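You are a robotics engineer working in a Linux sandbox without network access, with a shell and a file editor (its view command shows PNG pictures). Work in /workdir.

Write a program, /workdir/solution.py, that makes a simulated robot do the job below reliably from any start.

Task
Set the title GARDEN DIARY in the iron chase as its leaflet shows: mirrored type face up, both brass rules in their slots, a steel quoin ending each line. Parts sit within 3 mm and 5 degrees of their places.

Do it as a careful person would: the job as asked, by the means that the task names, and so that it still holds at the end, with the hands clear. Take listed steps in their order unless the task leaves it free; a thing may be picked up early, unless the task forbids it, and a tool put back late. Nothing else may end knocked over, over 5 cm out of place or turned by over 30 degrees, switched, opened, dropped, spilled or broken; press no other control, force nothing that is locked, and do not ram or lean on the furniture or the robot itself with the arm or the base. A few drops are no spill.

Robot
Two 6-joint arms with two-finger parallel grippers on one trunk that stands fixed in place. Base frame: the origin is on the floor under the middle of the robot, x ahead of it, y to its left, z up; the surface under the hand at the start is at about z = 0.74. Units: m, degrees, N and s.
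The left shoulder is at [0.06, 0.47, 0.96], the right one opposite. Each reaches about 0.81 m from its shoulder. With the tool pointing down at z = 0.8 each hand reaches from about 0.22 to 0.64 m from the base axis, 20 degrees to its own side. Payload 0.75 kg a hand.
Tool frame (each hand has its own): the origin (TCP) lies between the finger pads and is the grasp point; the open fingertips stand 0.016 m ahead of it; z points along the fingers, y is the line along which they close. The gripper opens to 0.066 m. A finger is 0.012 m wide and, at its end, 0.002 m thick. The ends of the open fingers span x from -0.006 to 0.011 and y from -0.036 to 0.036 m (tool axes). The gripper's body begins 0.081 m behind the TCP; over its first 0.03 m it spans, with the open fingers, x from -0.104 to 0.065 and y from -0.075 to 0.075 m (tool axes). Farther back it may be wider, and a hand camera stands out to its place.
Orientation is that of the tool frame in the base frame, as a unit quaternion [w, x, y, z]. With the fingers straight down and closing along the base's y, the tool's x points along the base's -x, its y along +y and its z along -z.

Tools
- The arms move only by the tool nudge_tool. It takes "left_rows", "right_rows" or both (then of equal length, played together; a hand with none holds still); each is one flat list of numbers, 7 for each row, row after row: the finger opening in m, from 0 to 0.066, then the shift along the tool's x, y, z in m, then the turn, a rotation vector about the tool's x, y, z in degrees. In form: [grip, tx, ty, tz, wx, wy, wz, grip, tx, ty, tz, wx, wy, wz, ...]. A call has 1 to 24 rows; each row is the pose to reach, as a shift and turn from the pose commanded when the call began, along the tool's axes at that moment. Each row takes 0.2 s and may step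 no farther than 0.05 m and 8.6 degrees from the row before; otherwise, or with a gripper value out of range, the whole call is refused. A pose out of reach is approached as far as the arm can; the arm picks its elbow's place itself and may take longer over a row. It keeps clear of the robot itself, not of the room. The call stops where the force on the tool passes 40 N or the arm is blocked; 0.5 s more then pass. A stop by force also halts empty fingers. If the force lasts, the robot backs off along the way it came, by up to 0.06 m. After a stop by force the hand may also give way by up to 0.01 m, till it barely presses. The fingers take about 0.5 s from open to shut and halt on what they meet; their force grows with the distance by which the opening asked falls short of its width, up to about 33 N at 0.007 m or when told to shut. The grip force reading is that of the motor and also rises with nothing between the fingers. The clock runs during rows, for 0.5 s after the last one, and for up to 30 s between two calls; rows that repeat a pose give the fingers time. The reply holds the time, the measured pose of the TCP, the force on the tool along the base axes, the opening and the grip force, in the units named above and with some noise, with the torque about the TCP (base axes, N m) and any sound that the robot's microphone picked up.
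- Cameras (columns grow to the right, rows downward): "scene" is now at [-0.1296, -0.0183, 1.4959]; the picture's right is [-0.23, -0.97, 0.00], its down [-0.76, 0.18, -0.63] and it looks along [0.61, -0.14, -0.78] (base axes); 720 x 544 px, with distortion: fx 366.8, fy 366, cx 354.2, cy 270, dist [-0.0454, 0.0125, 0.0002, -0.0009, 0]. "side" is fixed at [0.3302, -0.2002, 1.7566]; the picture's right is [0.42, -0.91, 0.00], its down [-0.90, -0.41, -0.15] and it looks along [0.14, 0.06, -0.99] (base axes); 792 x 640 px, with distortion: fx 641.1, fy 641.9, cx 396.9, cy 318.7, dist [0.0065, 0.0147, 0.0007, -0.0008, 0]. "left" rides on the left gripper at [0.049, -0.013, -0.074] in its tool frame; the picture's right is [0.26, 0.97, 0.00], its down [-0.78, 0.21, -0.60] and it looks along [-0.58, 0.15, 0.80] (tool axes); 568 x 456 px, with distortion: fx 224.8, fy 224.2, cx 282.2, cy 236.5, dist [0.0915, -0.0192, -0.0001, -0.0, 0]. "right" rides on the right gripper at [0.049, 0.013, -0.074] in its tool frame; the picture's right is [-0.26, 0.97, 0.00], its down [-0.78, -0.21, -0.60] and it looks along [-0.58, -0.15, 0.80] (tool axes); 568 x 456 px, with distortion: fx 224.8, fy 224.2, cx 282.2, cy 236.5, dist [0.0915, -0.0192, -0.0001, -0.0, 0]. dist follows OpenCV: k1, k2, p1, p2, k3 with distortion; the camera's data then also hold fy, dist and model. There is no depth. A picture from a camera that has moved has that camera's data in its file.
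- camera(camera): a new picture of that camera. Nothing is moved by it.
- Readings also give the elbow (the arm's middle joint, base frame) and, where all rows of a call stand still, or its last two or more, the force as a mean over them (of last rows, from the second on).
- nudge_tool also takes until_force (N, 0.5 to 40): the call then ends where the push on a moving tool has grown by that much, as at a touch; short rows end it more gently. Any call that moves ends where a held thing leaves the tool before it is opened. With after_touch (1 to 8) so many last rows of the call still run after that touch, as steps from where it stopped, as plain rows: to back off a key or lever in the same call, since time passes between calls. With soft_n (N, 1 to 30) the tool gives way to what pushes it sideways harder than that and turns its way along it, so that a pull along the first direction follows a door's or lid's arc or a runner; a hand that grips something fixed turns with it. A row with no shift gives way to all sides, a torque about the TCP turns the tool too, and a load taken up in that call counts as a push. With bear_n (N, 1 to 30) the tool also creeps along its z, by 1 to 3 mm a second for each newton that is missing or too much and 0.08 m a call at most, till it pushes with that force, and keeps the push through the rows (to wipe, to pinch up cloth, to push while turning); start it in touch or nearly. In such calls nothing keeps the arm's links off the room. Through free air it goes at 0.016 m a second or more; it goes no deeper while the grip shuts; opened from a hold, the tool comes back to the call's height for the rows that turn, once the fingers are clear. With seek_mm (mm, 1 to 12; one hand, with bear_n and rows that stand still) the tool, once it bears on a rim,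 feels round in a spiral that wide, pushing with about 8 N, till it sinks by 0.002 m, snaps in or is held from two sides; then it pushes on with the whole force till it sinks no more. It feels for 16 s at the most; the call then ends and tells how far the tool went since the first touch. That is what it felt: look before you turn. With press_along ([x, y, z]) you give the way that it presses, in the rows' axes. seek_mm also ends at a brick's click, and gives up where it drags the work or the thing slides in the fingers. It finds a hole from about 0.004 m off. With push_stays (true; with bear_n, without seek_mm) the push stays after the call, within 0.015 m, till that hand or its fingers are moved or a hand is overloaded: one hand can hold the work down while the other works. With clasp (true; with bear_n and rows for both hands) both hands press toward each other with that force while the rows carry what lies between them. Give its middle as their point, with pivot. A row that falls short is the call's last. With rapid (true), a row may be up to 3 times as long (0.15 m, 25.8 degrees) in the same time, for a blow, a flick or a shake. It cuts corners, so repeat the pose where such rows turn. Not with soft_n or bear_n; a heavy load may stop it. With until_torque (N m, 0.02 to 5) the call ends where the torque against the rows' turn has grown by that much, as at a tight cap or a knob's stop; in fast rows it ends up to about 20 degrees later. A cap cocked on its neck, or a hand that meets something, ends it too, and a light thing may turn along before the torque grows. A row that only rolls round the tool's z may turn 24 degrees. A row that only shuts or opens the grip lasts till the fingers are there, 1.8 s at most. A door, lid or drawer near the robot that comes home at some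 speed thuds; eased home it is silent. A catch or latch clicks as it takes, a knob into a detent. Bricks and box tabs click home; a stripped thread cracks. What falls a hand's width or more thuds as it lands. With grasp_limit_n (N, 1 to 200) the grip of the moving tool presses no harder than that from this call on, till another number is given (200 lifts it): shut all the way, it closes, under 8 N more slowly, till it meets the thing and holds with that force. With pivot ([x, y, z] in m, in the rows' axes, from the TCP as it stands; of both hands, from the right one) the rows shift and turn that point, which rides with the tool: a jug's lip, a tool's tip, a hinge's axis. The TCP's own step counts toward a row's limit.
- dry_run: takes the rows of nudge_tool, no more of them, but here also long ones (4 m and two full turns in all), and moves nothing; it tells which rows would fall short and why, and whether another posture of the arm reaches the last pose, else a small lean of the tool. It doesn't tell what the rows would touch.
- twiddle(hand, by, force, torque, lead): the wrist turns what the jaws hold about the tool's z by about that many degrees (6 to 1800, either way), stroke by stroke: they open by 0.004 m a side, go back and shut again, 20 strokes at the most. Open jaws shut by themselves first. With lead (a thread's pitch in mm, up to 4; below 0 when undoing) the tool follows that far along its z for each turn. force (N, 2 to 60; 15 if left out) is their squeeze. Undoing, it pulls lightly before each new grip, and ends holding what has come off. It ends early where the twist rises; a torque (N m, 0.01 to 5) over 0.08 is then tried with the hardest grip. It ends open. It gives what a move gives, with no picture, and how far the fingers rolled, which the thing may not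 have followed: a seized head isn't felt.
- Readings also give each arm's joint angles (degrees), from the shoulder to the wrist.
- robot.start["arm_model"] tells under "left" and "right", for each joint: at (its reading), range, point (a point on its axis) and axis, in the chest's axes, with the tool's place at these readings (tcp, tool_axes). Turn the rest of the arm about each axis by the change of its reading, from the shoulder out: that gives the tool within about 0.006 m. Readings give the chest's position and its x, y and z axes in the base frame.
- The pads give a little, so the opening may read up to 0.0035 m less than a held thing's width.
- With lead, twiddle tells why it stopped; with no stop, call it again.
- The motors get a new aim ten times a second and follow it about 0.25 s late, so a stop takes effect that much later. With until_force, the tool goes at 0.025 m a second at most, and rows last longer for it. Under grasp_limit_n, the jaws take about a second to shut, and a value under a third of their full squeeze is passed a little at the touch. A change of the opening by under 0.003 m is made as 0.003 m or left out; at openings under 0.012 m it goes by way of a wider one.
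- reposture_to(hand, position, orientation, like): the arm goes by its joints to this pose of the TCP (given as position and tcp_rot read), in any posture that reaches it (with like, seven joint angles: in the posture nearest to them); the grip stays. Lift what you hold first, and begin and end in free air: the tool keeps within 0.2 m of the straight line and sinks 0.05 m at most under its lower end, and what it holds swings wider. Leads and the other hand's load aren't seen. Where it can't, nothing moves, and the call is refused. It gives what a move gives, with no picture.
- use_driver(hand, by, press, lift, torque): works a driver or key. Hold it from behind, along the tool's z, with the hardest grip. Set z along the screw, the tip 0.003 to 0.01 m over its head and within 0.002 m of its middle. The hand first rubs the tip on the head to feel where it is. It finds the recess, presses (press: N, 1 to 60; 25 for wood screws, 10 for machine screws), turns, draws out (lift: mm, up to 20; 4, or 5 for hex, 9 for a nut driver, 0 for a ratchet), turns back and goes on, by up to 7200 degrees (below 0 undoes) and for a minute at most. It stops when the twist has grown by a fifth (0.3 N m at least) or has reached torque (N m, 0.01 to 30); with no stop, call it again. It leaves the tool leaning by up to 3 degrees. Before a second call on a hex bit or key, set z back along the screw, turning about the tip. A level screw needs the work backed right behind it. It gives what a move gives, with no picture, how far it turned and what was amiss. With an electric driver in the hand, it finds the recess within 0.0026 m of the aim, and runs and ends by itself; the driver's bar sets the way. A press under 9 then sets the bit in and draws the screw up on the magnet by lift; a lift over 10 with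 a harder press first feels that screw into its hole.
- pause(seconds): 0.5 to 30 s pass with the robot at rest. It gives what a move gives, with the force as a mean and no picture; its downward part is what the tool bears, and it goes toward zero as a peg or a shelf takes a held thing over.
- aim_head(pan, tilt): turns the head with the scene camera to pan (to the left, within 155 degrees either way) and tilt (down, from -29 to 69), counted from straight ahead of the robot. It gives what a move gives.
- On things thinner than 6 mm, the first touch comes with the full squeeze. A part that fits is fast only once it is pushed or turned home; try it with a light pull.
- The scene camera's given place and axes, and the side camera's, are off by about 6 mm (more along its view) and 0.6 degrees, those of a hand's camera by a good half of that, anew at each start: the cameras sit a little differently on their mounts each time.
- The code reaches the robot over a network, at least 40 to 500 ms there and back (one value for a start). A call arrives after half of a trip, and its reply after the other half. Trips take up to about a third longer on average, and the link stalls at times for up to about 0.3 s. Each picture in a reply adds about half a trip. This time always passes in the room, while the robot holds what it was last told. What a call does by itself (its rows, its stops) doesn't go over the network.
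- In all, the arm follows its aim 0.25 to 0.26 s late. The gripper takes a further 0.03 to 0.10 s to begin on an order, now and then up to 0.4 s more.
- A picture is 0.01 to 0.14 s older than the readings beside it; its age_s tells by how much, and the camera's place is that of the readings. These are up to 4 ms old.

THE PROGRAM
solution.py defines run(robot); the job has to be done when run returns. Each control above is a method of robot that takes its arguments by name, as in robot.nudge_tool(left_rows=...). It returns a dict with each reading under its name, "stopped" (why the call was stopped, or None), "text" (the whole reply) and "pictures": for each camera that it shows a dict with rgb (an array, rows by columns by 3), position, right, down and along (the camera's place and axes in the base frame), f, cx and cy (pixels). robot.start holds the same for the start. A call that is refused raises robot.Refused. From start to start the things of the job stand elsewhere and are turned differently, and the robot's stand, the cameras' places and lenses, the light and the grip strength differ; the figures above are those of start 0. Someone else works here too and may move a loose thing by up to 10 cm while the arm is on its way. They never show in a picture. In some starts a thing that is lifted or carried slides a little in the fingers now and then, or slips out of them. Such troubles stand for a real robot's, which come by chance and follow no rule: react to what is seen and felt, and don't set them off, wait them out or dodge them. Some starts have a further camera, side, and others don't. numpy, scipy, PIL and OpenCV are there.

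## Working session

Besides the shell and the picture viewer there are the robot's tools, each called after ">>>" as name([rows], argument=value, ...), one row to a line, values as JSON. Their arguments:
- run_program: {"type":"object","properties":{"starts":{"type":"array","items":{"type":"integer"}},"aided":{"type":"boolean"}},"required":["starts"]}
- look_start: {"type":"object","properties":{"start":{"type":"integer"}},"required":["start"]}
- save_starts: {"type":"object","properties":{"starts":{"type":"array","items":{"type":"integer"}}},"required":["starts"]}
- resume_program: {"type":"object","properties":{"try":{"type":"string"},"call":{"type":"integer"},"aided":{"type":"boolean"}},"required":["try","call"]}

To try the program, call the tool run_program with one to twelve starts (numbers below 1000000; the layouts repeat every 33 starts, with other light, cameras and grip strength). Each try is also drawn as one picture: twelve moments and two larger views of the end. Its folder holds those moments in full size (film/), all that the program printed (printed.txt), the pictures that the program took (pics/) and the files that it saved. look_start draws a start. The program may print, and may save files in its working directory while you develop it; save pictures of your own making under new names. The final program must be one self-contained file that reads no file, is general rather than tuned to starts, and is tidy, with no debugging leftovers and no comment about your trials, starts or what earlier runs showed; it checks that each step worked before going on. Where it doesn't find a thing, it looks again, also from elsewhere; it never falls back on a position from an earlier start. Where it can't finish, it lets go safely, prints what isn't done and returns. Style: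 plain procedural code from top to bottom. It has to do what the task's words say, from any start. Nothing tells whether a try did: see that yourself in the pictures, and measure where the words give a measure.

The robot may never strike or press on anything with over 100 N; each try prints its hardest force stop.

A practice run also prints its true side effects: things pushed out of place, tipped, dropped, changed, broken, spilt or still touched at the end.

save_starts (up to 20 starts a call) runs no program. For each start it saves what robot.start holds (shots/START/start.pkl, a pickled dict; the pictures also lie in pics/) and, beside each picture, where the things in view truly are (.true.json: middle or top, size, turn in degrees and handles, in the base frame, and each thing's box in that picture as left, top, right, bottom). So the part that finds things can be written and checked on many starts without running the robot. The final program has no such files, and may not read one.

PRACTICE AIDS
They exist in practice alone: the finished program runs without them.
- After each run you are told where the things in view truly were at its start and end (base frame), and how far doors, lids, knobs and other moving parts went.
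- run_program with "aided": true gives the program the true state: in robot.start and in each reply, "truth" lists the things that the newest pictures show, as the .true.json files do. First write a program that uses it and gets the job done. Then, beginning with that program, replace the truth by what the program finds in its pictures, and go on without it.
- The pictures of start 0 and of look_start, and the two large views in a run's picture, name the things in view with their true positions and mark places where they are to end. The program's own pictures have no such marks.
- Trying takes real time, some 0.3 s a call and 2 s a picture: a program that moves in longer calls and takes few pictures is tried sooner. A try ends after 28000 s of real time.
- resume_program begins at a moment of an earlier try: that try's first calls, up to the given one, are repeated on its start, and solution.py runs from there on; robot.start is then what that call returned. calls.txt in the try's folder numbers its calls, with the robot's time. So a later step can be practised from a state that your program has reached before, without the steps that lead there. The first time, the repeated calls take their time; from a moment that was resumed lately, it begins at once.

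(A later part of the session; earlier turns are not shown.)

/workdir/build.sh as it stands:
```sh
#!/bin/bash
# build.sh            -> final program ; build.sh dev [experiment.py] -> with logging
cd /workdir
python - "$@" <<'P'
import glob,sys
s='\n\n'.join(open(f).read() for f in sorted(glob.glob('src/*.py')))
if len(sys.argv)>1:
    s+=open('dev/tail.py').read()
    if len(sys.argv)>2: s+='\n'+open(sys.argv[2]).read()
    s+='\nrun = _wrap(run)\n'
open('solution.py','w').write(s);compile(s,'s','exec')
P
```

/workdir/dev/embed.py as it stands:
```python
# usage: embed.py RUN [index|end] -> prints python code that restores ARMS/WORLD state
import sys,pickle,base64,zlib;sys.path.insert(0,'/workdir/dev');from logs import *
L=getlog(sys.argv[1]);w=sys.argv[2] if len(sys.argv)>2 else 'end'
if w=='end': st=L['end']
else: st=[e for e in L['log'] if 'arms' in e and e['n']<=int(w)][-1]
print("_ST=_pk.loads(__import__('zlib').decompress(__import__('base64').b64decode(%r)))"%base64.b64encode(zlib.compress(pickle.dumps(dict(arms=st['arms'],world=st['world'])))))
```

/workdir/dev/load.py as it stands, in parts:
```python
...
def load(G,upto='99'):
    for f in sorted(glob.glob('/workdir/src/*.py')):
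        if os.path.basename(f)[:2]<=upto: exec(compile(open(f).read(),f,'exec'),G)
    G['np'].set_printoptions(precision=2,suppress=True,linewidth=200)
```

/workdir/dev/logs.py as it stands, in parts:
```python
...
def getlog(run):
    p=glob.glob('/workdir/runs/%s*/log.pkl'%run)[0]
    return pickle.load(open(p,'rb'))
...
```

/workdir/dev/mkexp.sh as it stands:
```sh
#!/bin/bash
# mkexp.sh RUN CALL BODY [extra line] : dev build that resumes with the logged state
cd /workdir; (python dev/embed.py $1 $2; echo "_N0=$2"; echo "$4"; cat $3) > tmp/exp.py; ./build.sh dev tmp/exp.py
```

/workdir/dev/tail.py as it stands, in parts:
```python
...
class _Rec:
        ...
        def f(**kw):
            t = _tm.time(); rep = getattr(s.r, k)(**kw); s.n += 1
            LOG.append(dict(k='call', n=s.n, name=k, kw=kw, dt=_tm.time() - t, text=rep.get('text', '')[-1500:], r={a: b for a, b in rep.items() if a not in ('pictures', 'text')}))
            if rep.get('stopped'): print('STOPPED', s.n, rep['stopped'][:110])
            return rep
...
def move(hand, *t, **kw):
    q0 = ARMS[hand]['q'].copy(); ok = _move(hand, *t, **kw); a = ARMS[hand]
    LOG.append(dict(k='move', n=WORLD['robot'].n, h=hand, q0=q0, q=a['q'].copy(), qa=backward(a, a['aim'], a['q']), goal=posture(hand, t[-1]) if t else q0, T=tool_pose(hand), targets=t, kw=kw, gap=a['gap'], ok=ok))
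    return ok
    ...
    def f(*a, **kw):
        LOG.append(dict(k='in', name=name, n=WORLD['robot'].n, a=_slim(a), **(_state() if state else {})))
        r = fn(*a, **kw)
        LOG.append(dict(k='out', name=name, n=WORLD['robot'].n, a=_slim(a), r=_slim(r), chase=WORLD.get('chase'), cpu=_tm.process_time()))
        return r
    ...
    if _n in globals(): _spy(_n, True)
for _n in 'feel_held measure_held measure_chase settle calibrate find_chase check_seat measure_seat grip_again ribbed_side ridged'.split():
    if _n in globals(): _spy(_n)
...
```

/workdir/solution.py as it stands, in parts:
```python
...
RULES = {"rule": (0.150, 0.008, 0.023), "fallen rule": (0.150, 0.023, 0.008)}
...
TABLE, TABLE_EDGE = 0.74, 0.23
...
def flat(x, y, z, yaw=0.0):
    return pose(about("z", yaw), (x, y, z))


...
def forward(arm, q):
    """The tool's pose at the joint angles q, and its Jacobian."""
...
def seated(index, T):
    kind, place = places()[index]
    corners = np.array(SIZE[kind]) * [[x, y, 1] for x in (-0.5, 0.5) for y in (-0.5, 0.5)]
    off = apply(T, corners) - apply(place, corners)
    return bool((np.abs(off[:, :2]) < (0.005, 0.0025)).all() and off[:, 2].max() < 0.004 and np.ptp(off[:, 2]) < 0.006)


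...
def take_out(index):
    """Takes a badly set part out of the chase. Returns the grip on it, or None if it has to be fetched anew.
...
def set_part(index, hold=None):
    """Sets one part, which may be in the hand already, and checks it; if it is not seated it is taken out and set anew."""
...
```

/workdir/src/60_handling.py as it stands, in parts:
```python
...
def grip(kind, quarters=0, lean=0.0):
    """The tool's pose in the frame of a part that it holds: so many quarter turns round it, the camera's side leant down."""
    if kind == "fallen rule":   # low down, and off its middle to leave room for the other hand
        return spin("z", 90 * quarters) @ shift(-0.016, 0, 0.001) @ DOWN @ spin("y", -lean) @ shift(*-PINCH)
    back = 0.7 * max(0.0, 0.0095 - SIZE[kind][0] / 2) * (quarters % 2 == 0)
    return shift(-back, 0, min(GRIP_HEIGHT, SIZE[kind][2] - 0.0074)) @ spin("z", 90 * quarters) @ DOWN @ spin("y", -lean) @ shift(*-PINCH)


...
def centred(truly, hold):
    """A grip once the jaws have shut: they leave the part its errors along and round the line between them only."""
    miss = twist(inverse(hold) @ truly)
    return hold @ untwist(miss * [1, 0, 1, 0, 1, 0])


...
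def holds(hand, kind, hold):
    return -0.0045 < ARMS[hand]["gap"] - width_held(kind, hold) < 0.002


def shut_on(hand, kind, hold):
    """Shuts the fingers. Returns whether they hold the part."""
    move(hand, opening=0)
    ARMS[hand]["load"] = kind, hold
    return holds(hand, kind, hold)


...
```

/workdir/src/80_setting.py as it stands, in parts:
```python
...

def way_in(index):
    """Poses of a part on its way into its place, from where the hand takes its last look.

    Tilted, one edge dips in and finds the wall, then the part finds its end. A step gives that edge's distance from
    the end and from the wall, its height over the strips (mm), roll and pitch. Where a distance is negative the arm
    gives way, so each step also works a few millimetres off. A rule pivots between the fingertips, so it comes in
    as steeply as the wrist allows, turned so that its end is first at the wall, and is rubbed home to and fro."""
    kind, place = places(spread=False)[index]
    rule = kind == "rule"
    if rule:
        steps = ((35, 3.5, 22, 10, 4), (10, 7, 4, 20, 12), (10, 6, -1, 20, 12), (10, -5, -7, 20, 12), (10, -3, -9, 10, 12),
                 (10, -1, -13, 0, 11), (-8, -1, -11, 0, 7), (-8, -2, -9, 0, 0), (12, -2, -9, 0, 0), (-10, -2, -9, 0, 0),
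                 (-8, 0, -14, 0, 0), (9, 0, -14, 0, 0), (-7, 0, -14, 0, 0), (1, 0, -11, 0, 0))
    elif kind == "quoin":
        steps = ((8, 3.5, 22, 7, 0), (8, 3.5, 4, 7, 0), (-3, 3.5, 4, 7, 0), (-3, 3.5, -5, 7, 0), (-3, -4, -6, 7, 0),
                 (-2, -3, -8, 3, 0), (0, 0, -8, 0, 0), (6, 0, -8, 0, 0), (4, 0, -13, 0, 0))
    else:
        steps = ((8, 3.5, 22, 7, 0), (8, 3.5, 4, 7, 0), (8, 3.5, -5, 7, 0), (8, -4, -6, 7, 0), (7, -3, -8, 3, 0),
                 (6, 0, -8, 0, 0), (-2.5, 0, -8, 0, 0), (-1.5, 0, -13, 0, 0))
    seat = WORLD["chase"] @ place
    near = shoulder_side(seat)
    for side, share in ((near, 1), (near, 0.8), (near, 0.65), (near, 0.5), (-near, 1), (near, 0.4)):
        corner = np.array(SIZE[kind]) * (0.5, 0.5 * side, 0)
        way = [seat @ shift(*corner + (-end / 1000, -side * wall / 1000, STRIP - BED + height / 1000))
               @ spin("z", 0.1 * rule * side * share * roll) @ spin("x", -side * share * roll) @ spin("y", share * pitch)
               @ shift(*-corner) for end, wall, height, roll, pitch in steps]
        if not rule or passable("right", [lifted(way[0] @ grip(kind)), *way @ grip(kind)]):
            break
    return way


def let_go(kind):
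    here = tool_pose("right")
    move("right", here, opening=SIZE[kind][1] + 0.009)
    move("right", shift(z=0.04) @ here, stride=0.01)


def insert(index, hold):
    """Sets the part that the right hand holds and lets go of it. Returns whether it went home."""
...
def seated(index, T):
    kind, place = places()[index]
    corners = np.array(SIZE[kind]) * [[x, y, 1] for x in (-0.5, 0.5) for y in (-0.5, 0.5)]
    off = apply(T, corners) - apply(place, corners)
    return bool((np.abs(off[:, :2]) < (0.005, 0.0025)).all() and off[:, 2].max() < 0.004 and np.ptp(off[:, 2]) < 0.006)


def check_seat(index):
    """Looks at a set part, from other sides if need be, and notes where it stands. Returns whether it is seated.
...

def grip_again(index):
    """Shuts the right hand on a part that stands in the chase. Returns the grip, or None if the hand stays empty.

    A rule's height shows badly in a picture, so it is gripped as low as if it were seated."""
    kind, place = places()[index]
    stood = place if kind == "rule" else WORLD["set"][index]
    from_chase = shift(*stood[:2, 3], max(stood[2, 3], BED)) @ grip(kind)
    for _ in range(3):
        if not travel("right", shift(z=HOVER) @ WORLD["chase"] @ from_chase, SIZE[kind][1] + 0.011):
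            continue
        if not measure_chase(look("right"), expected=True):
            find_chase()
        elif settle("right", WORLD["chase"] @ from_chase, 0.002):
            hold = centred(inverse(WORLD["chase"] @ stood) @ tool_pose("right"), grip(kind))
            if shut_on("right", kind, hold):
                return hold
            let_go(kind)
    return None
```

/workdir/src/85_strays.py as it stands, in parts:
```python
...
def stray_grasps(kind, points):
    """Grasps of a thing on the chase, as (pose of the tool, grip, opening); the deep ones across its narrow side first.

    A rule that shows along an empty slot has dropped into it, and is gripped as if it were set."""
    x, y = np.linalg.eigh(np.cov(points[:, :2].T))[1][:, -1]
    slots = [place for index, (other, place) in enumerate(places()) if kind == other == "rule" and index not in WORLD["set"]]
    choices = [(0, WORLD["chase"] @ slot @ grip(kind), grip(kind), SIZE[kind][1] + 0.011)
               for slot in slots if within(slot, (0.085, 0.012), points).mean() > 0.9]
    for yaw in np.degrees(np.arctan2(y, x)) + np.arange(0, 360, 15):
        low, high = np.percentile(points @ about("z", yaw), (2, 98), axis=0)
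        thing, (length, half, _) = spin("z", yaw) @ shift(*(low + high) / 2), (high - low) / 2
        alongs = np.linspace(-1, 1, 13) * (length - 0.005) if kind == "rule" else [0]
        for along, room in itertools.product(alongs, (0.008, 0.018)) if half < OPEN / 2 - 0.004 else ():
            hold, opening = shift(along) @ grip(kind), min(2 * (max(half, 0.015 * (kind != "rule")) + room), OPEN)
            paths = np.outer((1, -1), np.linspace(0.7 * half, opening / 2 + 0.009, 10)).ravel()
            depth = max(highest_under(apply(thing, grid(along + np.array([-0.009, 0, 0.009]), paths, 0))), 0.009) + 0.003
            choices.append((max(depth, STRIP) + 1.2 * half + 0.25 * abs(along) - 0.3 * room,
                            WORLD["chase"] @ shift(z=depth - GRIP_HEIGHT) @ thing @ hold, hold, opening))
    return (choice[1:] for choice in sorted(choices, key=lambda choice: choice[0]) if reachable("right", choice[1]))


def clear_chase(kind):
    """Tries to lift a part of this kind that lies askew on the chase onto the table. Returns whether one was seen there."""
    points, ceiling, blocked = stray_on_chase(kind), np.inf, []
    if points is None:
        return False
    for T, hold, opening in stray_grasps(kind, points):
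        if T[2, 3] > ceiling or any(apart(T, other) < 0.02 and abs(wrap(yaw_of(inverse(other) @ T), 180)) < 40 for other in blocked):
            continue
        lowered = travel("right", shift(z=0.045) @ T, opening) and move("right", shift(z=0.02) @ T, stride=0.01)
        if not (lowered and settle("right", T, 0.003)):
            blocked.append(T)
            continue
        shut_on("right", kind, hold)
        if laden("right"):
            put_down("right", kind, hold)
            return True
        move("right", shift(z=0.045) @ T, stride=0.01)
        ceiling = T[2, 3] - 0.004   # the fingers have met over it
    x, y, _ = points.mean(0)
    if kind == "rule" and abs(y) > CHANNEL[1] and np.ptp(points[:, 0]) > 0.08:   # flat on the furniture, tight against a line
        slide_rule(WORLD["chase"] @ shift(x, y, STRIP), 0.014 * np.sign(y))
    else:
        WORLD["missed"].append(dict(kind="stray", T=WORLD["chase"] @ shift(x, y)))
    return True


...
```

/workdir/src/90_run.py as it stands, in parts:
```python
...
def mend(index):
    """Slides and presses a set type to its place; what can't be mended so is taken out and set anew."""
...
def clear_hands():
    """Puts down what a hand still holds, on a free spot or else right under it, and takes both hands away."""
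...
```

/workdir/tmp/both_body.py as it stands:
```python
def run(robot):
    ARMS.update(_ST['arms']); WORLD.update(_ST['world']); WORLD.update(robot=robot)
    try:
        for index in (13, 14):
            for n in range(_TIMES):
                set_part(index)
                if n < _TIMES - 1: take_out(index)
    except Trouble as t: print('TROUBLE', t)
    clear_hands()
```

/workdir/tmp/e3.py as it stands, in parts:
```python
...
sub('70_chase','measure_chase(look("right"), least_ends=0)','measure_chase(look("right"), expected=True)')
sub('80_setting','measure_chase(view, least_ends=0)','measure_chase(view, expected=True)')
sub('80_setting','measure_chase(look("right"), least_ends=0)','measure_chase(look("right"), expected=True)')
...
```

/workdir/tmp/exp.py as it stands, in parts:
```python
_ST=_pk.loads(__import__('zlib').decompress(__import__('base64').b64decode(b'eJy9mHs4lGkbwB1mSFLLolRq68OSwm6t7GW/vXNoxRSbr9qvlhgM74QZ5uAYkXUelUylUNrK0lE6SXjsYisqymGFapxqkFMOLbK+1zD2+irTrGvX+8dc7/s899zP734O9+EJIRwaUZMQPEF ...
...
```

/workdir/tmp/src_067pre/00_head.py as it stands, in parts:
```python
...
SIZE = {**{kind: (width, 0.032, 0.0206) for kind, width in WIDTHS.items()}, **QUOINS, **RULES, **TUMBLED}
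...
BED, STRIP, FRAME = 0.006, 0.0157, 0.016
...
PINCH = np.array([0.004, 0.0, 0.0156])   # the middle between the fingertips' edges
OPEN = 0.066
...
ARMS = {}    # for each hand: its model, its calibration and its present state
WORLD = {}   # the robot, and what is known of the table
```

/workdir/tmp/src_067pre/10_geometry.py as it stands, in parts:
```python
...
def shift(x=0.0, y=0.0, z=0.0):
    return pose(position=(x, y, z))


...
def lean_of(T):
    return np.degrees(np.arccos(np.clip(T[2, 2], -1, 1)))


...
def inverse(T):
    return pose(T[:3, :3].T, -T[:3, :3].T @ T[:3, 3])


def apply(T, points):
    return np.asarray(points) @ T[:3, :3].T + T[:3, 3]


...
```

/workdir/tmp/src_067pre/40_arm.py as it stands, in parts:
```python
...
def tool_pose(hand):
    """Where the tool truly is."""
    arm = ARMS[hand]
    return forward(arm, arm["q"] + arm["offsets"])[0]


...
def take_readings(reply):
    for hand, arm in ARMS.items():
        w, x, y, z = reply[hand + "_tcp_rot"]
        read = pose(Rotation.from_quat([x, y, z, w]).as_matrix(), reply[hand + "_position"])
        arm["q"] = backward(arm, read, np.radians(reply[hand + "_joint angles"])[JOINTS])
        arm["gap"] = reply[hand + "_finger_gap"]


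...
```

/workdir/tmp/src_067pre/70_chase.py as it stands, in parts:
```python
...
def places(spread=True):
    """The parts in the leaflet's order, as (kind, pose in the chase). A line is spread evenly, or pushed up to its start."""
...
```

View /workdir/tmp/a.png

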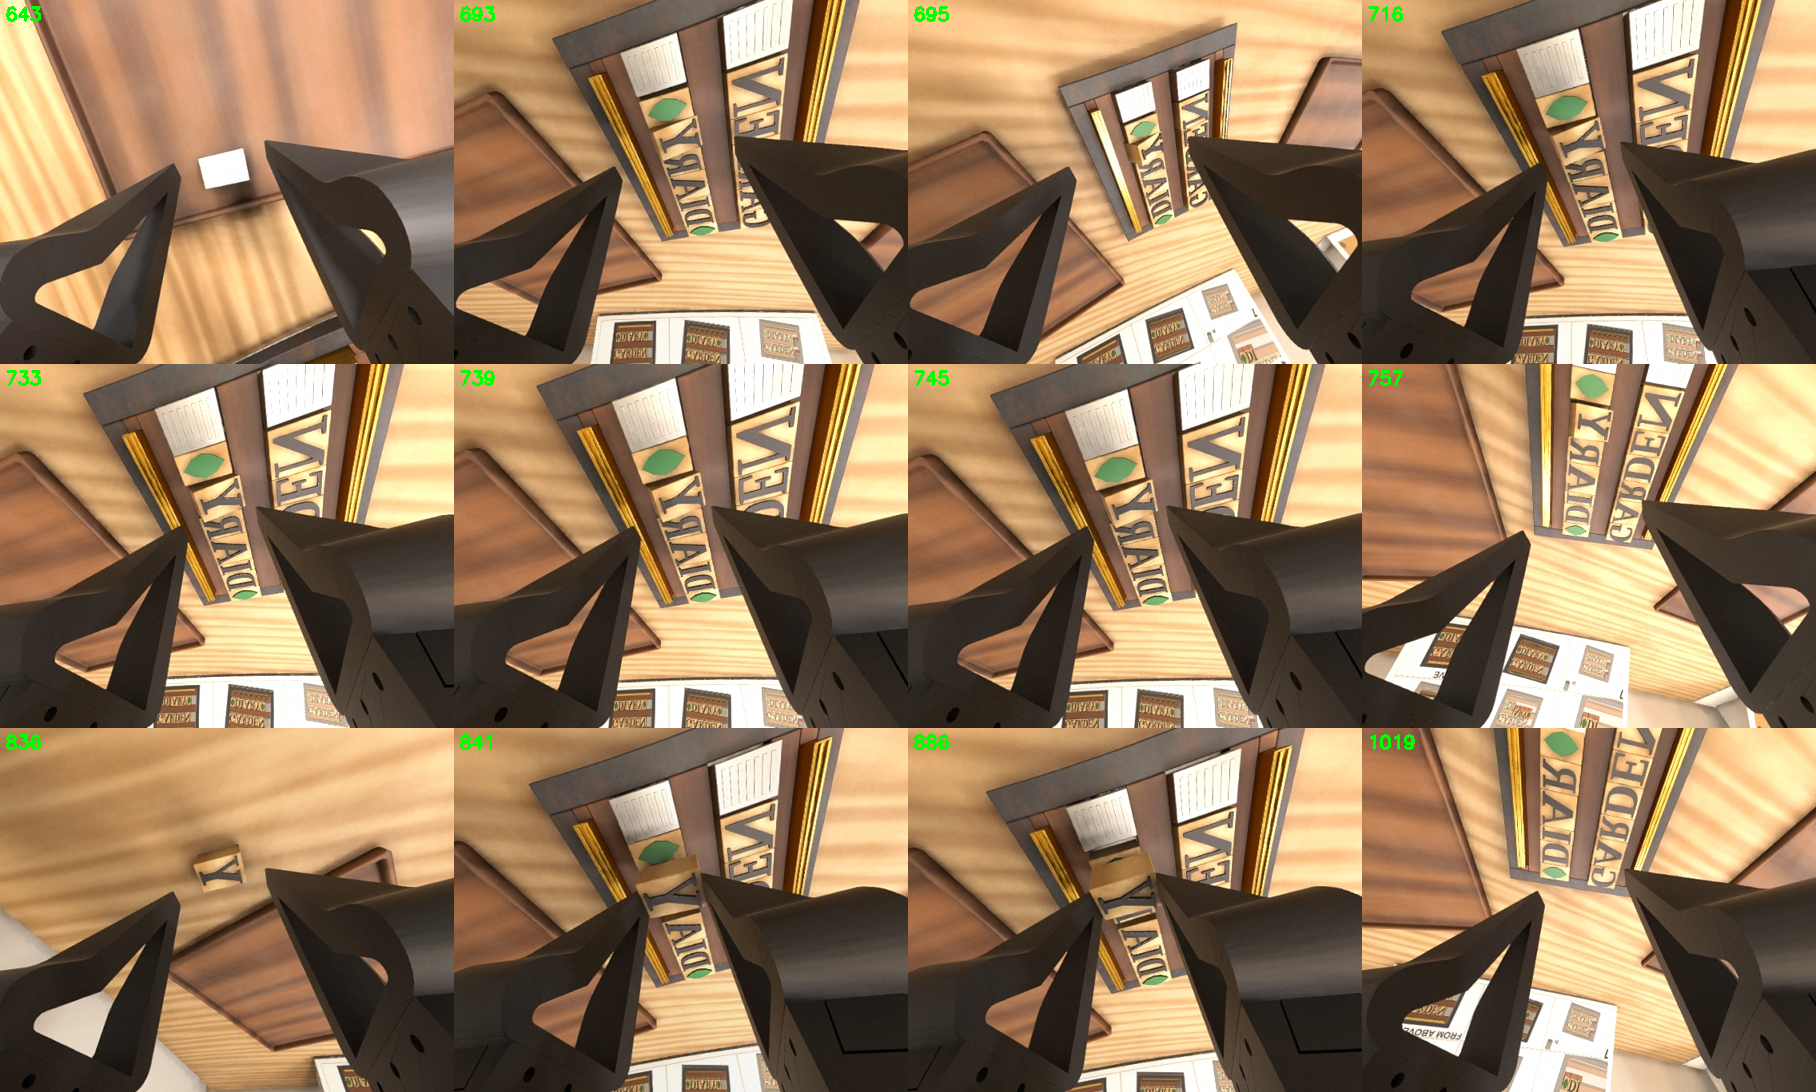

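```bash
cd /workdir && export OPENBLAS_NUM_THREADS=1 && python - <<'P'
import sys;sys.path.insert(0,'dev');from edit import *
sub('80_setting','def way_in(index):','def way_in(index, play=1):')
sub('80_setting','''    as steeply as the wrist allows, turned so that its end is first at the wall, and is rubbed home to and fro."""''',
'''    as steeply as the wrist allows, turned so that its end is first at the wall, and is rubbed home to and fro.
    With no play the part keeps its place along the line."""''')
sub('80_setting','(-end / 1000,','(-play * end / 1000,')
sub('80_setting','''def grip_again(index):''','''def straighten(index):
    """Frees a gripped part that has jammed with one edge up on the furniture. Returns the grip on it, or None.

    Lifted a little, it turns straight in the jaws, and it is led in again without leaving its neighbours."""
    kind, place = places()[index]
    jammed = WORLD["chase"] @ shift(WORLD["set"][index][0, 3], place[1, 3], (BED + STRIP) / 2)
    hold = centred(inverse(jammed) @ tool_pose("right"), grip(kind))
    move("right", *(T @ hold for T in way_in(index, play=0)[1:]), stride=0.002, dwell=1)
    return hold if holds("right", kind, hold) else None


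def grip_again(index):''')
sub('80_setting','''            if shut_on("right", kind, hold):
                return hold
            let_go(kind)''','''            if not shut_on("right", kind, hold):
                hold = straighten(index) if kind != "rule" and 0 < ARMS["right"]["gap"] - SIZE[kind][1] < 0.007 else None
            if hold is not None:
                return hold
            let_go(kind)''')
sub('85_strays','np.arange(0, 360, 15):','np.arange(0, 360, 180 if kind == "rule" else 15):')
sub('85_strays','''        for along, room in itertools.product(alongs, (0.008, 0.018)) if half < OPEN / 2 - 0.004 else ():''',
'''        rooms = (0.005, 0.008, 0.018) if kind == "rule" and half > 0.009 else (0.008, 0.018)
        for along, room in itertools.product(alongs, rooms) if half < OPEN / 2 - 0.004 else ():''')
sub('85_strays','opening / 2 + 0.009, 10)','opening / 2 + min(room + 0.002, 0.009), 10)')
sub('85_strays','0.014 * np.sign(y)','0.016 * np.sign(y)')
P
sed -i "s/'feel_held measure_held/'straighten feel_held measure_held/" dev/tail.py
cat > tmp/fin_body.py <<'P'
def run(robot):
    ARMS.update(_ST['arms']); WORLD.update(_ST['world']); WORLD.update(robot=robot)
    take_readings(robot.start)
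    try:
        mend(11); print([check_seat(i) for i in (10, 11, 12, 16)])
    except Trouble as t: print('TROUBLE', t)
    clear_hands()
P
dev/mkexp.sh 070_start459 714 tmp/fin_body.py
```

```text
(no output)
```

>>> resume_program(try="070_start459", call=714)

```text
start 459: the program ran to its end; ended at 1619 s after 17 calls; force stops 0; side effects: none; picture: runs/071_start459/film.png
truly, at the start (base frame, m): iron chase middle [0.504, -0.097, 0.748], turned 15.0 degrees; letter g type middle [0.447, 0.122, 0.756], turned -98.0 degrees; letter a type middle [0.491, -0.319, 0.756], turned -75.0 degrees; letter r type middle [0.511, 0.064, 0.756], turned -100.0 degrees; letter d type middle [0.573, -0.346, 0.756], turned -64.0 degrees; letter e type middle [0.382, 0.181, 0.756], turned -90.0 degrees; letter n type middle [0.446, -0.394, 0.756], turned -70.0 degrees; leaf ornament middle [0.465, -0.444, 0.756], turned -76.0 degrees; letter d type middle [0.376, 0.073, 0.756], turned -94.0 degrees; letter i type middle [0.554, -0.295, 0.756], turned -65.0 degrees; letter a type middle [0.45, 0.176, 0.756], turned -92.0 degrees; letter r type middle [0.529, -0.42, 0.756], turned -71.0 degrees; letter y type middle [0.379, 0.127, 0.756], turned -94.0 degrees; leaf ornament middle [0.51, -0.37, 0.756], turned -71.0 degrees; brass rule middle [0.567, -0.459, 0.756], turned 21.0 degrees; steel quoin middle [0.443, 0.069, 0.755], turned -98.0 degrees
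truly, at the end (base frame, m): iron chase middle [0.427, -0.166, 0.748], turned 15.0 degrees; letter g type middle [0.487, -0.121, 0.758], turned 15.0 degrees; letter a type middle [0.462, -0.128, 0.758], turned 15.0 degrees; letter r type middle [0.425, -0.194, 0.758], turned 15.0 degrees; letter d type middle [0.419, -0.139, 0.758], turned 15.0 degrees; letter e type middle [0.398, -0.145, 0.758], turned 15.0 degrees; letter n type middle [0.377, -0.15, 0.758], turned 15.0 degrees; leaf ornament middle [0.505, -0.173, 0.758], turned 15.0 degrees; letter d type middle [0.485, -0.178, 0.758], turned 15.0 degrees; letter i type middle [0.468, -0.183, 0.758], turned 15.0 degrees; letter a type middle [0.448, -0.188, 0.758], turned 15.0 degrees; letter r type middle [0.439, -0.134, 0.758], turned 15.0 degrees; letter y type middle [0.405, -0.2, 0.758], turned 16.0 degrees; leaf ornament middle [0.385, -0.205, 0.758], turned 15.0 degrees; brass rule middle [0.411, -0.105, 0.758], turned -165.0 degrees; steel quoin middle [0.365, -0.21, 0.757], turned 15.0 degrees
[True, True, True, True]
calls 731 pics 5 real 22 cpu 2
```

```bash
cd /workdir && export OPENBLAS_NUM_THREADS=1 && python - <<'P'
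import sys;sys.path.insert(0,'/workdir/dev');from load import *;load(globals(),'99');from logs import *
out={'type':[],'quoin':[],'rule':[]}
for r in sorted(glob.glob('runs/045*')+glob.glob('runs/064*')+glob.glob('runs/068*')):
    for e in getlog(os.path.basename(r))['log']:
        if e['k']=='out' and e['name']=='measure_seat' and e['r'] is not None and seated(e['a'][1],e['r']):
            k=places()[e['a'][1]][0];out[k if k in out else 'type'].append(lean_of(e['r']))
for k,v in out.items(): print(k,len(v),np.percentile(v,[50,90,99,100]).round(1))
P
```

```text
type 447 [1.1 1.8 2.7 4.3]
quoin 64 [1.2 3.4 4.3 4.3]
rule 63 [0.9 1.6 2.  2.1]
```

```bash
cd /workdir && export OPENBLAS_NUM_THREADS=1 && python - <<'P'
import sys;sys.path.insert(0,'dev');from edit import *
sub('80_setting','''    return bool((np.abs(off[:, :2]) < (0.005, 0.0025)).all() and off[:, 2].max() < 0.004 and np.ptp(off[:, 2]) < 0.006)''',
'''    level = off[:, 2].max() < 0.004 and np.ptp(off[:, 2]) < 0.006 and lean_of(T) < 5
    return bool(level and (np.abs(off[:, :2]) < (0.005, 0.0025)).all())''')
P
dev/mkexp.sh 064_start459 345 tmp/flat_body.py; sed -i 's/^_N0=345/_N0=368/' solution.py
```

```text
(no output)
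```

>>> resume_program(try="062_start459", call=368)

```text
start 459: the program ran to its end; ended at 1451 s after 254 calls; force stops 0; side effects: none; picture: runs/072_start459/film.png
truly, at the start (base frame, m): iron chase middle [0.504, -0.097, 0.748], turned 15.0 degrees; letter g type middle [0.447, 0.122, 0.756], turned -98.0 degrees; letter a type middle [0.491, -0.319, 0.756], turned -75.0 degrees; letter r type middle [0.511, 0.064, 0.756], turned -100.0 degrees; letter d type middle [0.573, -0.346, 0.756], turned -64.0 degrees; letter e type middle [0.382, 0.181, 0.756], turned -90.0 degrees; letter n type middle [0.446, -0.394, 0.756], turned -70.0 degrees; leaf ornament middle [0.465, -0.444, 0.756], turned -76.0 degrees; letter d type middle [0.376, 0.073, 0.756], turned -94.0 degrees; letter i type middle [0.554, -0.295, 0.756], turned -65.0 degrees; letter a type middle [0.45, 0.176, 0.756], turned -92.0 degrees; letter r type middle [0.529, -0.42, 0.756], turned -71.0 degrees; letter y type middle [0.379, 0.127, 0.756], turned -94.0 degrees; leaf ornament middle [0.51, -0.37, 0.756], turned -71.0 degrees; brass rule middle [0.567, -0.459, 0.756], turned 21.0 degrees; steel quoin middle [0.443, 0.069, 0.755], turned -98.0 degrees
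truly, at the end (base frame, m): iron chase middle [0.426, -0.166, 0.748], turned 15.0 degrees; letter g type middle [0.487, -0.122, 0.758], turned 15.0 degrees; letter a type middle [0.462, -0.128, 0.758], turned 15.0 degrees; letter r type middle [0.424, -0.194, 0.758], turned 15.0 degrees; letter d type middle [0.418, -0.14, 0.758], turned 15.0 degrees; letter e type middle [0.398, -0.145, 0.758], turned 15.0 degrees; letter n type middle [0.377, -0.151, 0.758], turned 15.0 degrees; leaf ornament middle [0.504, -0.174, 0.758], turned 15.0 degrees; letter d type middle [0.485, -0.179, 0.758], turned 15.0 degrees; letter i type middle [0.468, -0.183, 0.758], turned 15.0 degrees; letter a type middle [0.448, -0.188, 0.758], turned 15.0 degrees; letter r type middle [0.439, -0.134, 0.758], turned 15.0 degrees; letter y type middle [0.404, -0.2, 0.758], turned 15.0 degrees; leaf ornament middle [0.385, -0.204, 0.758], turned 15.0 degrees; brass rule middle [0.41, -0.105, 0.758], turned -165.0 degrees; steel quoin middle [0.444, 0.069, 0.755], turned -98.0 degrees
seat False

calls 622 pics 83 real 464 cpu 102
```

```bash
cd /workdir && export OPENBLAS_NUM_THREADS=1 && python dev/sum.py 072; python dev/tr.py 072_start459 455 700 m | grep -A12 "< stray_on" | grep -v "^ " | cut -c1-120
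```

```text
072_start459 371 seat14 None; 375 seat14 None; 391 unsettled; 397 unsettled; 455 search rule 27v; 458 fc(428,-168); 544 search rule 27v; 549 fc(428,-168); 575 nopick rule; 594 hand_over left
472 < stray_on_chase [[-0.1 -0.1  0. ]
474   mv r 5 [ 456 -217  819] err [-0.3 -0.8 -1.3] [ 0.1  0.2 -0.3] gap 57.8
475   mv r 1 [ 456 -217  794] err [ 0.3 -0.3  1.1] [ 0.  -0.3  0.4] gap 57.8
476   mv r 7 [ 456 -217  774] err [-1.   0.9  0.8] [0.1 0.2 0.2] gap 57.8
476 < settle True
477   mv r 0 [ 455 -216  774] err [0. 0. 0.] [0. 0. 0.] gap 0.0
478   mv r 1 [ 456 -217  819] err [ 1.2  0.4 -1.1] [-0.2 -0.3  0.1] gap 0.0
--
563 < stray_on_chase [[-0.1 -0.1  0. ]
565   mv r 5 [ 463 -233  805] err [ 0.2  1.  -1.1] [0.2 0.  0. ] gap 32.6
566   mv r 1 [ 463 -233  780] err [ 0.8 -1.   1.2] [-0.1 -0.1  0.3] gap 32.6
567   mv r 7 [ 463 -233  760] err [0.2 0.2 0.4] [ 0.1 -0.3  0.3] gap 32.6
567 < settle True
568   mv r 0 [ 464 -233  760] err [0. 0. 0.] [0. 0. 0.] gap 22.9
568 > put_down right rule
```

```bash
cd /workdir && export OPENBLAS_NUM_THREADS=1
cat > tmp/held_body.py <<'P'
def run(robot):
    ARMS.update(_ST['arms']); WORLD.update(_ST['world']); WORLD.update(robot=robot)
    take_readings(robot.start)
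    for h, a in ARMS.items():
        a['aim'] = forward(a, a['q'])[0]; a['opening'] = a['gap'] if a['gap'] > .012 else 0; a['load'] = None
    ARMS['right']['load'] = 'rule', grip('rule')
    WORLD['chase'] = flat(.427, -.168, TABLE + .002, 14.5)
    WORLD['set'] = {i: places(spread=False)[i][1] for i in range(14)}
    WORLD['loose'] = [p for p in WORLD['loose'] if p['kind'] not in RULES]
    WORLD['working'] = 'right'
    try:
        set_part(14, grip('rule'))
        for index in (14, 13, 14, 13):
            set_part(index, take_out(index))
    except Trouble as t: print('TROUBLE', t)
    clear_hands()
P
dev/mkexp.sh 064_start459 345 tmp/held_body.py; sed -i 's/^_N0=345/_N0=350/' solution.py; cat tmp/ri.py
```

```text
# each rule insertion stroke: where the hand thinks the rule is at the end, and what the check saw
import sys;sys.path.insert(0,'/workdir/dev');from load import *;load(globals(),'99');from logs import *
for r in sorted(x for a in sys.argv[1:] for x in glob.glob('/workdir/runs/%s*'%a)):
    r=os.path.basename(r);L=getlog(r)['log'];idx=None;out=[];C=None;last=None
    for e in L:
        if e['k']=='in' and e['name']=='insert': idx,hold=e['a'][0],e['a'][1]
        if e['k']=='out' and e.get('chase') is not None: C=e['chase']
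        if e['k']=='move' and idx in (13,14) and len(e["targets"]) in (9,12):
            T=inverse(C@places()[idx][1])@e['T']@inverse(hold);t=twist(T)
            out.append('[%d@%d u%.1f z%.1f p%.1f r%.0f]'%(idx,e['n'],t[0]*1e3,t[2]*1e3,np.degrees(t[4]),from_shoulder.__call__ and np.hypot(*(e['T'][:2,3]-[0.06,-0.47]))*100));last=idx
        if e['k']=='out' and e['name']=='insert': idx=None
        if e['k']=='out' and e['name']=='measure_seat' and e['a'][1]==last:
            if e['r'] is None: out.append('None')
            else:
                t=twist(inverse(places()[last][1])@e['r']);out.append('seen u%.1f z%.1f p%.1f;'%(t[0]*1e3,t[2]*1e3,np.degrees(t[4])))
        if e['k']=='out' and e['name']=='check_seat': last=None
    print(r[:3],r[9:],'yaw%4.0f'%yaw_of(C),' '.join(out))
```

>>> resume_program(try="062_start459", call=350)

```text
start 459: the program ran to its end; ended at 1095 s after 132 calls; force stops 0; side effects: none; picture: runs/073_start459/film.png
truly, at the start (base frame, m): iron chase middle [0.504, -0.097, 0.748], turned 15.0 degrees; letter g type middle [0.447, 0.122, 0.756], turned -98.0 degrees; letter a type middle [0.491, -0.319, 0.756], turned -75.0 degrees; letter r type middle [0.511, 0.064, 0.756], turned -100.0 degrees; letter d type middle [0.573, -0.346, 0.756], turned -64.0 degrees; letter e type middle [0.382, 0.181, 0.756], turned -90.0 degrees; letter n type middle [0.446, -0.394, 0.756], turned -70.0 degrees; leaf ornament middle [0.465, -0.444, 0.756], turned -76.0 degrees; letter d type middle [0.376, 0.073, 0.756], turned -94.0 degrees; letter i type middle [0.554, -0.295, 0.756], turned -65.0 degrees; letter a type middle [0.45, 0.176, 0.756], turned -92.0 degrees; letter r type middle [0.529, -0.42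, 0.756], turned -71.0 degrees; letter y type middle [0.379, 0.127, 0.756], turned -94.0 degrees; leaf ornament middle [0.51, -0.37, 0.756], turned -71.0 degrees; brass rule middle [0.567, -0.459, 0.756], turned 21.0 degrees; steel quoin middle [0.443, 0.069, 0.755], turned -98.0 degrees
truly, at the end (base frame, m): iron chase middle [0.424, -0.169, 0.748], turned 15.0 degrees; letter g type middle [0.484, -0.124, 0.758], turned 15.0 degrees; letter a type middle [0.459, -0.131, 0.758], turned 15.0 degrees; letter r type middle [0.423, -0.197, 0.758], turned 15.0 degrees; letter d type middle [0.416, -0.143, 0.758], turned 15.0 degrees; letter e type middle [0.396, -0.148, 0.758], turned 15.0 degrees; letter n type middle [0.374, -0.154, 0.758], turned 15.0 degrees; leaf ornament middle [0.502, -0.176, 0.758], turned 15.0 degrees; letter d type middle [0.483, -0.181, 0.758], turned 15.0 degrees; letter i type middle [0.465, -0.186, 0.758], turned 15.0 degrees; letter a type middle [0.446, -0.191, 0.758], turned 15.0 degrees; letter r type middle [0.436, -0.137, 0.758], turned 15.0 degrees; letter y type middle [0.403, -0.203, 0.758], turned 15.0 degrees; leaf ornament middle [0.384, -0.208, 0.758], turned 15.0 degrees; brass rule middle [0.408, -0.108, 0.758], turned -165.0 degrees; steel quoin middle [0.444, 0.069, 0.755], turned -98.0 degrees
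calls 482 pics 18 real 305 cpu 11
```

```bash
cd /workdir && export OPENBLAS_NUM_THREADS=1 && python dev/sum.py 073; python tmp/ri.py 073; python dev/tr.py 073_start459 350 700 m | grep  "feel_held\|> insert" | cut -c1-120
```

```text
073_start459 
073 459 yaw  15 [14@362 u0.6 z-4.8 p-0.0 r46] seen u0.8 z-2.8 p-0.5; [14@389 u1.4 z-6.0 p-0.1 r46] seen u0.1 z-2.5 p0.1; [13@419 u0.1 z-2.5 p-0.1 r51] seen u-0.5 z-1.5 p0.9; [14@448 u1.1 z-5.2 p-0.2 r46] seen u1.1 z-2.6 p0.0; [13@476 u0.2 z-5.0 p-0.2 r51] seen u0.2 z-1.3 p0.6;
350 > insert 14 (4.0,0.0,28.8|0.0 ln180.0)
354 < feel_held (4.0,0.0,22.7|0.0 ln180.0)
379 > insert 14 (3.7,0.0,29.2|0.0 ln179.9)
383 < feel_held (3.7,0.0,23.1|0.0 ln179.9)
408 > insert 13 (2.8,0.0,28.3|0.0 ln180.0)
412 < feel_held (2.8,0.0,25.7|0.0 ln180.0)
437 > insert 14 (4.0,0.0,28.4|0.0 ln180.0)
441 < feel_held (4.0,0.0,22.5|0.0 ln180.0)
466 > insert 13 (3.8,0.0,29.5|0.0 ln180.0)
470 < feel_held (3.8,0.0,24.8|0.0 ln180.0)
```

```bash
cd /workdir && export OPENBLAS_NUM_THREADS=1 && python dev/tr.py 073_start459 372 392 m | cut -c1-130;  python dev/tr.py 073_start459 402 421 m | cut -c1-130; python - <<'P'
import sys;sys.path.insert(0,'/workdir/dev');from load import *;load(globals(),'99');from logs import *
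for r in sorted(glob.glob('runs/064*')):
    L=getlog(os.path.basename(r))['log'];idx=None;o=[]
    for e in L:
        if e['k']=='in' and e['name']=='insert': idx,hold=e['a'][0],e['a'][1]
        if e['k']=='out' and e['name']=='measure_held': hold=e['r']
        if e['k']=='out' and e.get('chase') is not None: C=e['chase']
        if e['k']=='move' and e['kw'].get('stride')==0.002: o.append('%d:%.1f(%.1f)'%(idx,(inverse(C@places()[idx][1])@e['T']@inverse(hold))[2,3]*1000,apply(e['T'],PINCH)[2]*1000-740))
    print(r,*o)
P
```

```text
372   mv r 1 [ 350 -420  747] err [1.9 0.2 5.2] [ 0.1 -0.4  0.5] gap 7.7
373   mv r 1 [ 352 -420  752] err [-2.  -0.8 -4. ] [-0.1  0.6  0.1] gap 24.7
374   mv r 1 [ 352 -420  808] err [ 1.6 -0.7  0.5] [ 0.1  0.2 -0.1] gap 24.7
374 < put_down rule(352.0,-419.8,740.0|-59.5 ln0.0)
374 > search rule 1
374 < search None
374 > set_part 14 None
374 > fetch rule
374 > search rule 1
374 < search None
374 > pick right rule(352.0,-419.8,740.0|-59.5 ln0.0) ln0 plain
375   mv r 5 [ 339 -398  823] err [ 0.7 -1.2  0.6] [-0.1 -0.1  0.2] gap 24.7
376 VIEW right
377   mv r 1 [ 353 -422  776] err [2.1 0.4 0.1] [ 0.3 -0.4  0.2] gap 24.7
378   mv r 7 [ 353 -422  752] err [1.2 1.1 0.4] [ 0.1 -0.   0.3] gap 24.7
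378 < settle True
379   mv r 0 [ 354 -421  752] err [0. 0. 0.] [0. 0. 0.] gap 7.6
379 < pick (3.7,0.0,29.2|0.0 ln179.9)
379 < fetch (3.7,0.0,29.2|0.0 ln179.9)
379 > insert 14 (3.7,0.0,29.2|0.0 ln179.9)
380   mv r 5 [ 406 -236  799] err [-2.6 -0.4 -2.6] [0.  0.2 0.3] gap 7.6
381 VIEW right
381 < held [-0.  0.  0.  0.  0.  0.]
381 < chase True (427.0,-169.3,743.3|14.0 ln1.1)
382   mv r 1 [ 444 -240  786] err [ 0.6 -0.9 -0.8] [-0.2  0.2 -0.7] gap 7.6
383   mv r 1 [ 444 -240  764] err [2.  0.  3.9] [-0.  -0.1 -0.2] gap 7.6
383 < feel_held (3.7,0.0,23.1|0.0 ln179.9)
384   mv r 7 [ 434 -229  787] err [ 1.5 -2.6 -0.6] [-0.2  0.1 -0.5] gap 7.6
385   mv r 7 [ 434 -229  787] err [-0.8  0.3 -1.1] [-0.2 -0.   0.3] gap 7.6
385 < settle True
389   mv r 12 [ 441 -230  757] err [2.4 0.5 1.4] [ 0.3 -0.1 -0.3] gap 7.6
390   mv r 1 [ 443 -230  758] err [ 0.  -0.   0.2] [-0. -0. -0.] gap 17.6
391   mv r 1 [ 443 -230  798] err [1.4 0.9 0.9] [ 0.1 -0.1  0.1] gap 17.6
391 < insert True
392   mv r 5 [ 421 -269  838] err [ 1.4 -0.   1.9] [ 0.2 -0.3 -0.4] gap 65.7
402   mv r 1 [ 351 -421  752] err [-2.3 -1.  -4.3] [-0.3  0.6 -0.1] gap 24.7
403   mv r 1 [ 351 -421  808] err [-0.4  1.6  0.9] [ 0.2 -0.3  0.2] gap 24.7
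403 < put_down rule(350.5,-419.8,740.0|-59.8 ln0.0)
403 > search rule 1
403 < search None
403 > set_part 13 None
403 > fetch rule
403 > search rule 1
403 < search None
403 > pick right rule(350.5,-419.8,740.0|-59.8 ln0.0) ln0 plain
404   mv r 5 [ 338 -398  823] err [-0.1 -1.1  0.9] [-0.1 -0.4  0.1] gap 24.7
405 VIEW right
406   mv r 1 [ 351 -422  777] err [ 2.  -0.4 -0.4] [ 0.3 -0.2  0.4] gap 24.7
407   mv r 7 [ 351 -422  753] err [-0.2  1.2 -0.5] [ 0.1 -0.2 -0. ] gap 24.7
407 < settle True
408   mv r 0 [ 350 -420  752] err [0. 0. 0.] [0. 0. 0.] gap 7.6
408 < pick (2.8,0.0,28.3|0.0 ln180.0)
408 < fetch (2.8,0.0,28.3|0.0 ln180.0)
408 > insert 13 (2.8,0.0,28.3|0.0 ln180.0)
409   mv r 5 [ 378 -115  799] err [-1.  -1.1 -1.7] [-0.1  0.2  0. ] gap 7.6
410 VIEW right
410 < held [0. 0. 0. 0. 0. 0.]
410 < chase True (427.7,-168.4,742.2|14.2 ln1.0)
411   mv r 1 [409 -98 784] err [ 0.  -0.6 -2.3] [-0.3  0.4 -0.2] gap 7.6
412   mv r 1 [409 -98 762] err [1.6 0.7 7.4] [-0.2 -0.1  0.2] gap 7.6
412 < feel_held (2.8,0.0,25.7|0.0 ln180.0)
413   mv r 7 [ 405 -110  789] err [-0.4 -3.  -4.2] [-0.2  0.4 -0.2] gap 7.6
414   mv r 7 [ 405 -110  789] err [0.4 0.9 0.8] [-0.4  0.   0.3] gap 7.6
414 < settle True
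419   mv r 12 [ 410 -109  758] err [ 1.3 -0.4  1.4] [ 0.1 -0.1  0.1] gap 7.6
420   mv r 1 [ 412 -109  759] err [-0.4  0.9  0.4] [ 0.1 -0.1 -0.4] gap 17.6
421   mv r 1 [ 412 -109  799] err [-0.7  1.2  2. ] [ 0.2 -0.3  0.1] gap 17.6
421 < insert True
runs/064_start450 0:1.4(19.3) 1:-1.1(20.5) 2:-1.4(20.2) 3:-0.7(21.4) 4:0.4(19.7) 5:-0.1(19.8) 6:-1.9(20.1) 7:0.2(18.9) 8:-1.3(19.2) 9:2.8(19.4) 9:3.2(19.4) 9:3.1(19.3) 9:2.8(19.1) 9:3.6(19.4) 9:2.9(19.3) 9:-0.1(19.3) 10:-1.6(20.1) 11:-2.4(19.5) 12:-1.2(20.3) 13:-1.7(20.5) 14:-1.5(19.3) 15:0.1(21.5) 16:-0.7(21.2)
runs/064_start458 0:-0.6(19.8) 1:-0.8(20.8) 2:-0.6(20.2) 3:-0.9(20.6) 4:-1.0(19.3) 5:-1.2(18.0) 6:-1.4(18.4) 7:-1.4(20.2) 8:-1.1(20.1) 9:-1.1(21.8) 10:-0.8(19.3) 11:-1.4(18.0) 12:-1.1(19.5) 13:-3.1(20.6) 14:-2.5(19.1) 15:-1.2(21.1) 16:7.7(27.0) 16:-1.8(18.3)
runs/064_start459 0:-1.0(19.6) 1:-1.0(21.1) 2:-1.0(21.0) 3:-0.5(19.4) 4:-0.7(19.1) 5:-1.0(19.6) 6:-0.5(20.5) 7:-1.2(20.1) 8:-1.2(20.1) 9:-0.7(19.3) 10:-0.8(19.6) 11:-1.2(19.8) 12:0.0(20.6) 13:-2.9(18.4) 14:-1.9(23.0) 15:6.5(29.3) 15:-1.9(21.4) 16:-1.6(18.6)
```

```bash
cd /workdir && export OPENBLAS_NUM_THREADS=1; sed 's/(13, 14)/(14,)/' tmp/both_body.py > tmp/one_body.py; dev/mkexp.sh 051_start441 355 tmp/one_body.py '_TIMES=4'
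```

```text
(no output)
```

>>> resume_program(try="051_start441", call=355)

```text
start 441: the program ran to its end; ended at 1154 s after 146 calls; force stops 0; side effects: none; picture: runs/074_start441/film.png
truly, at the start (base frame, m): iron chase middle [0.579, -0.147, 0.748], turned 160.0 degrees; letter g type middle [0.516, 0.113, 0.756], turned -109.0 degrees; letter a type middle [0.534, -0.342, 0.756], turned -101.0 degrees; letter r type middle [0.569, 0.045, 0.756], turned -111.0 degrees; letter d type middle [0.597, -0.401, 0.756], turned -89.0 degrees; letter e type middle [0.463, 0.182, 0.756], turned -100.0 degrees; letter n type middle [0.462, -0.39, 0.756], turned -96.0 degrees; leaf ornament middle [0.457, -0.444, 0.756], turned -101.0 degrees; letter d type middle [0.437, 0.077, 0.756], turned -104.0 degrees; letter i type middle [0.602, -0.347, 0.756], turned -90.0 degrees; letter a type middle [0.529, 0.166, 0.756], turned -102.0 degrees; letter r type middle [0.525, -0.449, 0.756], turned -96.0 degrees; letter y type middle [0.45, 0.13, 0.756], turned -104.0 degrees; leaf ornament middle [0.53, -0.395, 0.756], turned -96.0 degrees; brass rule middle [0.543, -0.501, 0.756], turned -5.0 degrees; steel quoin middle [0.503, 0.061, 0.755], turned -108.0 degrees
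truly, at the end (base frame, m): iron chase middle [0.429, -0.175, 0.748], turned 156.0 degrees; letter g type middle [0.354, -0.172, 0.758], turned 156.0 degrees; letter a type middle [0.378, -0.183, 0.758], turned 156.0 degrees; letter r type middle [0.448, -0.154, 0.758], turned 156.0 degrees; letter d type middle [0.42, -0.201, 0.758], turned 156.0 degrees; letter e type middle [0.439, -0.209, 0.758], turned 156.0 degrees; letter n type middle [0.46, -0.219, 0.758], turned 156.0 degrees; leaf ornament middle [0.373, -0.121, 0.758], turned 156.0 degrees; letter d type middle [0.391, -0.129, 0.758], turned 156.0 degrees; letter i type middle [0.408, -0.136, 0.758], turned 156.0 degrees; letter a type middle [0.426, -0.144, 0.758], turned 156.0 degrees; letter r type middle [0.4, -0.192, 0.758], turned 156.0 degrees; letter y type middle [0.467, -0.162, 0.758], turned 156.0 degrees; leaf ornament middle [0.485, -0.17, 0.758], turned 156.0 degrees; brass rule middle [0.404, -0.233, 0.758], turned 156.0 degrees; steel quoin middle [0.503, 0.061, 0.755], turned -108.0 degrees
calls 501 pics 24 real 301 cpu 14
```

```bash
cd /workdir && export OPENBLAS_NUM_THREADS=1 && python dev/sum.py 074; python tmp/ri.py 074; python dev/tr.py 074_start441 350 900 m | grep  "feel_held" | cut -c1-50 | tr '\n' ' '; dev/mkexp.sh 048_start432 351 tmp/both_body.py '_TIMES=2'
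```

```text
074_start441 380 fc(431,-176); 416 fc(432,-176); 450 fc(431,-176); 484 fc(432,-176)
074 441 yaw 156 [14@391 u0.7 z1.4 p-0.3 r53] seen u-0.8 z-3.0 p0.6; [14@427 u0.1 z-3.9 p0.1 r53] seen u0.8 z-2.8 p0.4; [14@461 u0.1 z-3.1 p-0.3 r53] seen u-0.7 z-2.1 p0.4; [14@494 u0.3 z-3.6 p0.1 r53] seen u-0.7 z-2.9 p0.7;
385 < feel_held (2.7,0.0,31.4|0.0 ln179.8) 421 < feel_held (4.7,0.0,26.0|0.0 ln179.7) 455 < feel_held (5.0,0.0,25.4|0.0 ln179.8) 489 < feel_held (3.4,0.0,25.2|0.0 ln179.9) 
```

>>> resume_program(try="048_start432", call=351)

```text
start 432: the program ran to its end; ended at 1057 s after 110 calls; force stops 0; side effects: none; picture: runs/075_start432/film.png
truly, at the start (base frame, m): iron chase middle [0.652, -0.099, 0.748], turned -7.0 degrees; letter g type middle [0.494, 0.134, 0.756], turned -94.0 degrees; letter a type middle [0.573, -0.295, 0.756], turned -120.0 degrees; letter r type middle [0.563, 0.08, 0.756], turned -96.0 degrees; letter d type middle [0.613, -0.372, 0.756], turned -109.0 degrees; letter e type middle [0.426, 0.187, 0.756], turned -86.0 degrees; letter n type middle [0.489, -0.316, 0.756], turned -115.0 degrees; leaf ornament middle [0.467, -0.366, 0.756], turned -121.0 degrees; letter d type middle [0.427, 0.079, 0.756], turned -90.0 degrees; letter i type middle [0.635, -0.323, 0.756], turned -110.0 degrees; letter a type middle [0.494, 0.188, 0.756], turned -88.0 degrees; letter r type middle [0.529, -0.394, 0.756], turned -116.0 degrees; letter y type middle [0.426, 0.133, 0.756], turned -89.0 degrees; leaf ornament middle [0.551, -0.344, 0.756], turned -116.0 degrees; brass rule middle [0.529, -0.448, 0.756], turned -24.0 degrees; steel quoin middle [0.495, 0.08, 0.755], turned -93.0 degrees
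truly, at the end (base frame, m): iron chase middle [0.44, -0.132, 0.748], turned -11.0 degrees; letter g type middle [0.514, -0.119, 0.758], turned -11.0 degrees; letter a type middle [0.489, -0.114, 0.758], turned -11.0 degrees; letter r type middle [0.427, -0.157, 0.758], turned -11.0 degrees; letter d type middle [0.444, -0.105, 0.758], turned -11.0 degrees; letter e type middle [0.424, -0.101, 0.758], turned -11.0 degrees; letter n type middle [0.402, -0.097, 0.758], turned -11.0 degrees; leaf ornament middle [0.507, -0.173, 0.758], turned -11.0 degrees; letter d type middle [0.487, -0.169, 0.758], turned -11.0 degrees; letter i type middle [0.47, -0.166, 0.758], turned -11.0 degrees; letter a type middle [0.45, -0.162, 0.758], turned -11.0 degrees; letter r type middle [0.465, -0.109, 0.758], turned -11.0 degrees; letter y type middle [0.406, -0.153, 0.758], turned -11.0 degrees; leaf ornament middle [0.387, -0.149, 0.758], turned -11.0 degrees; brass rule middle [0.453, -0.071, 0.758], turned -11.0 degrees; steel quoin middle [0.495, 0.08, 0.755], turned -93.0 degrees
calls 461 pics 15 real 223 cpu 8
```

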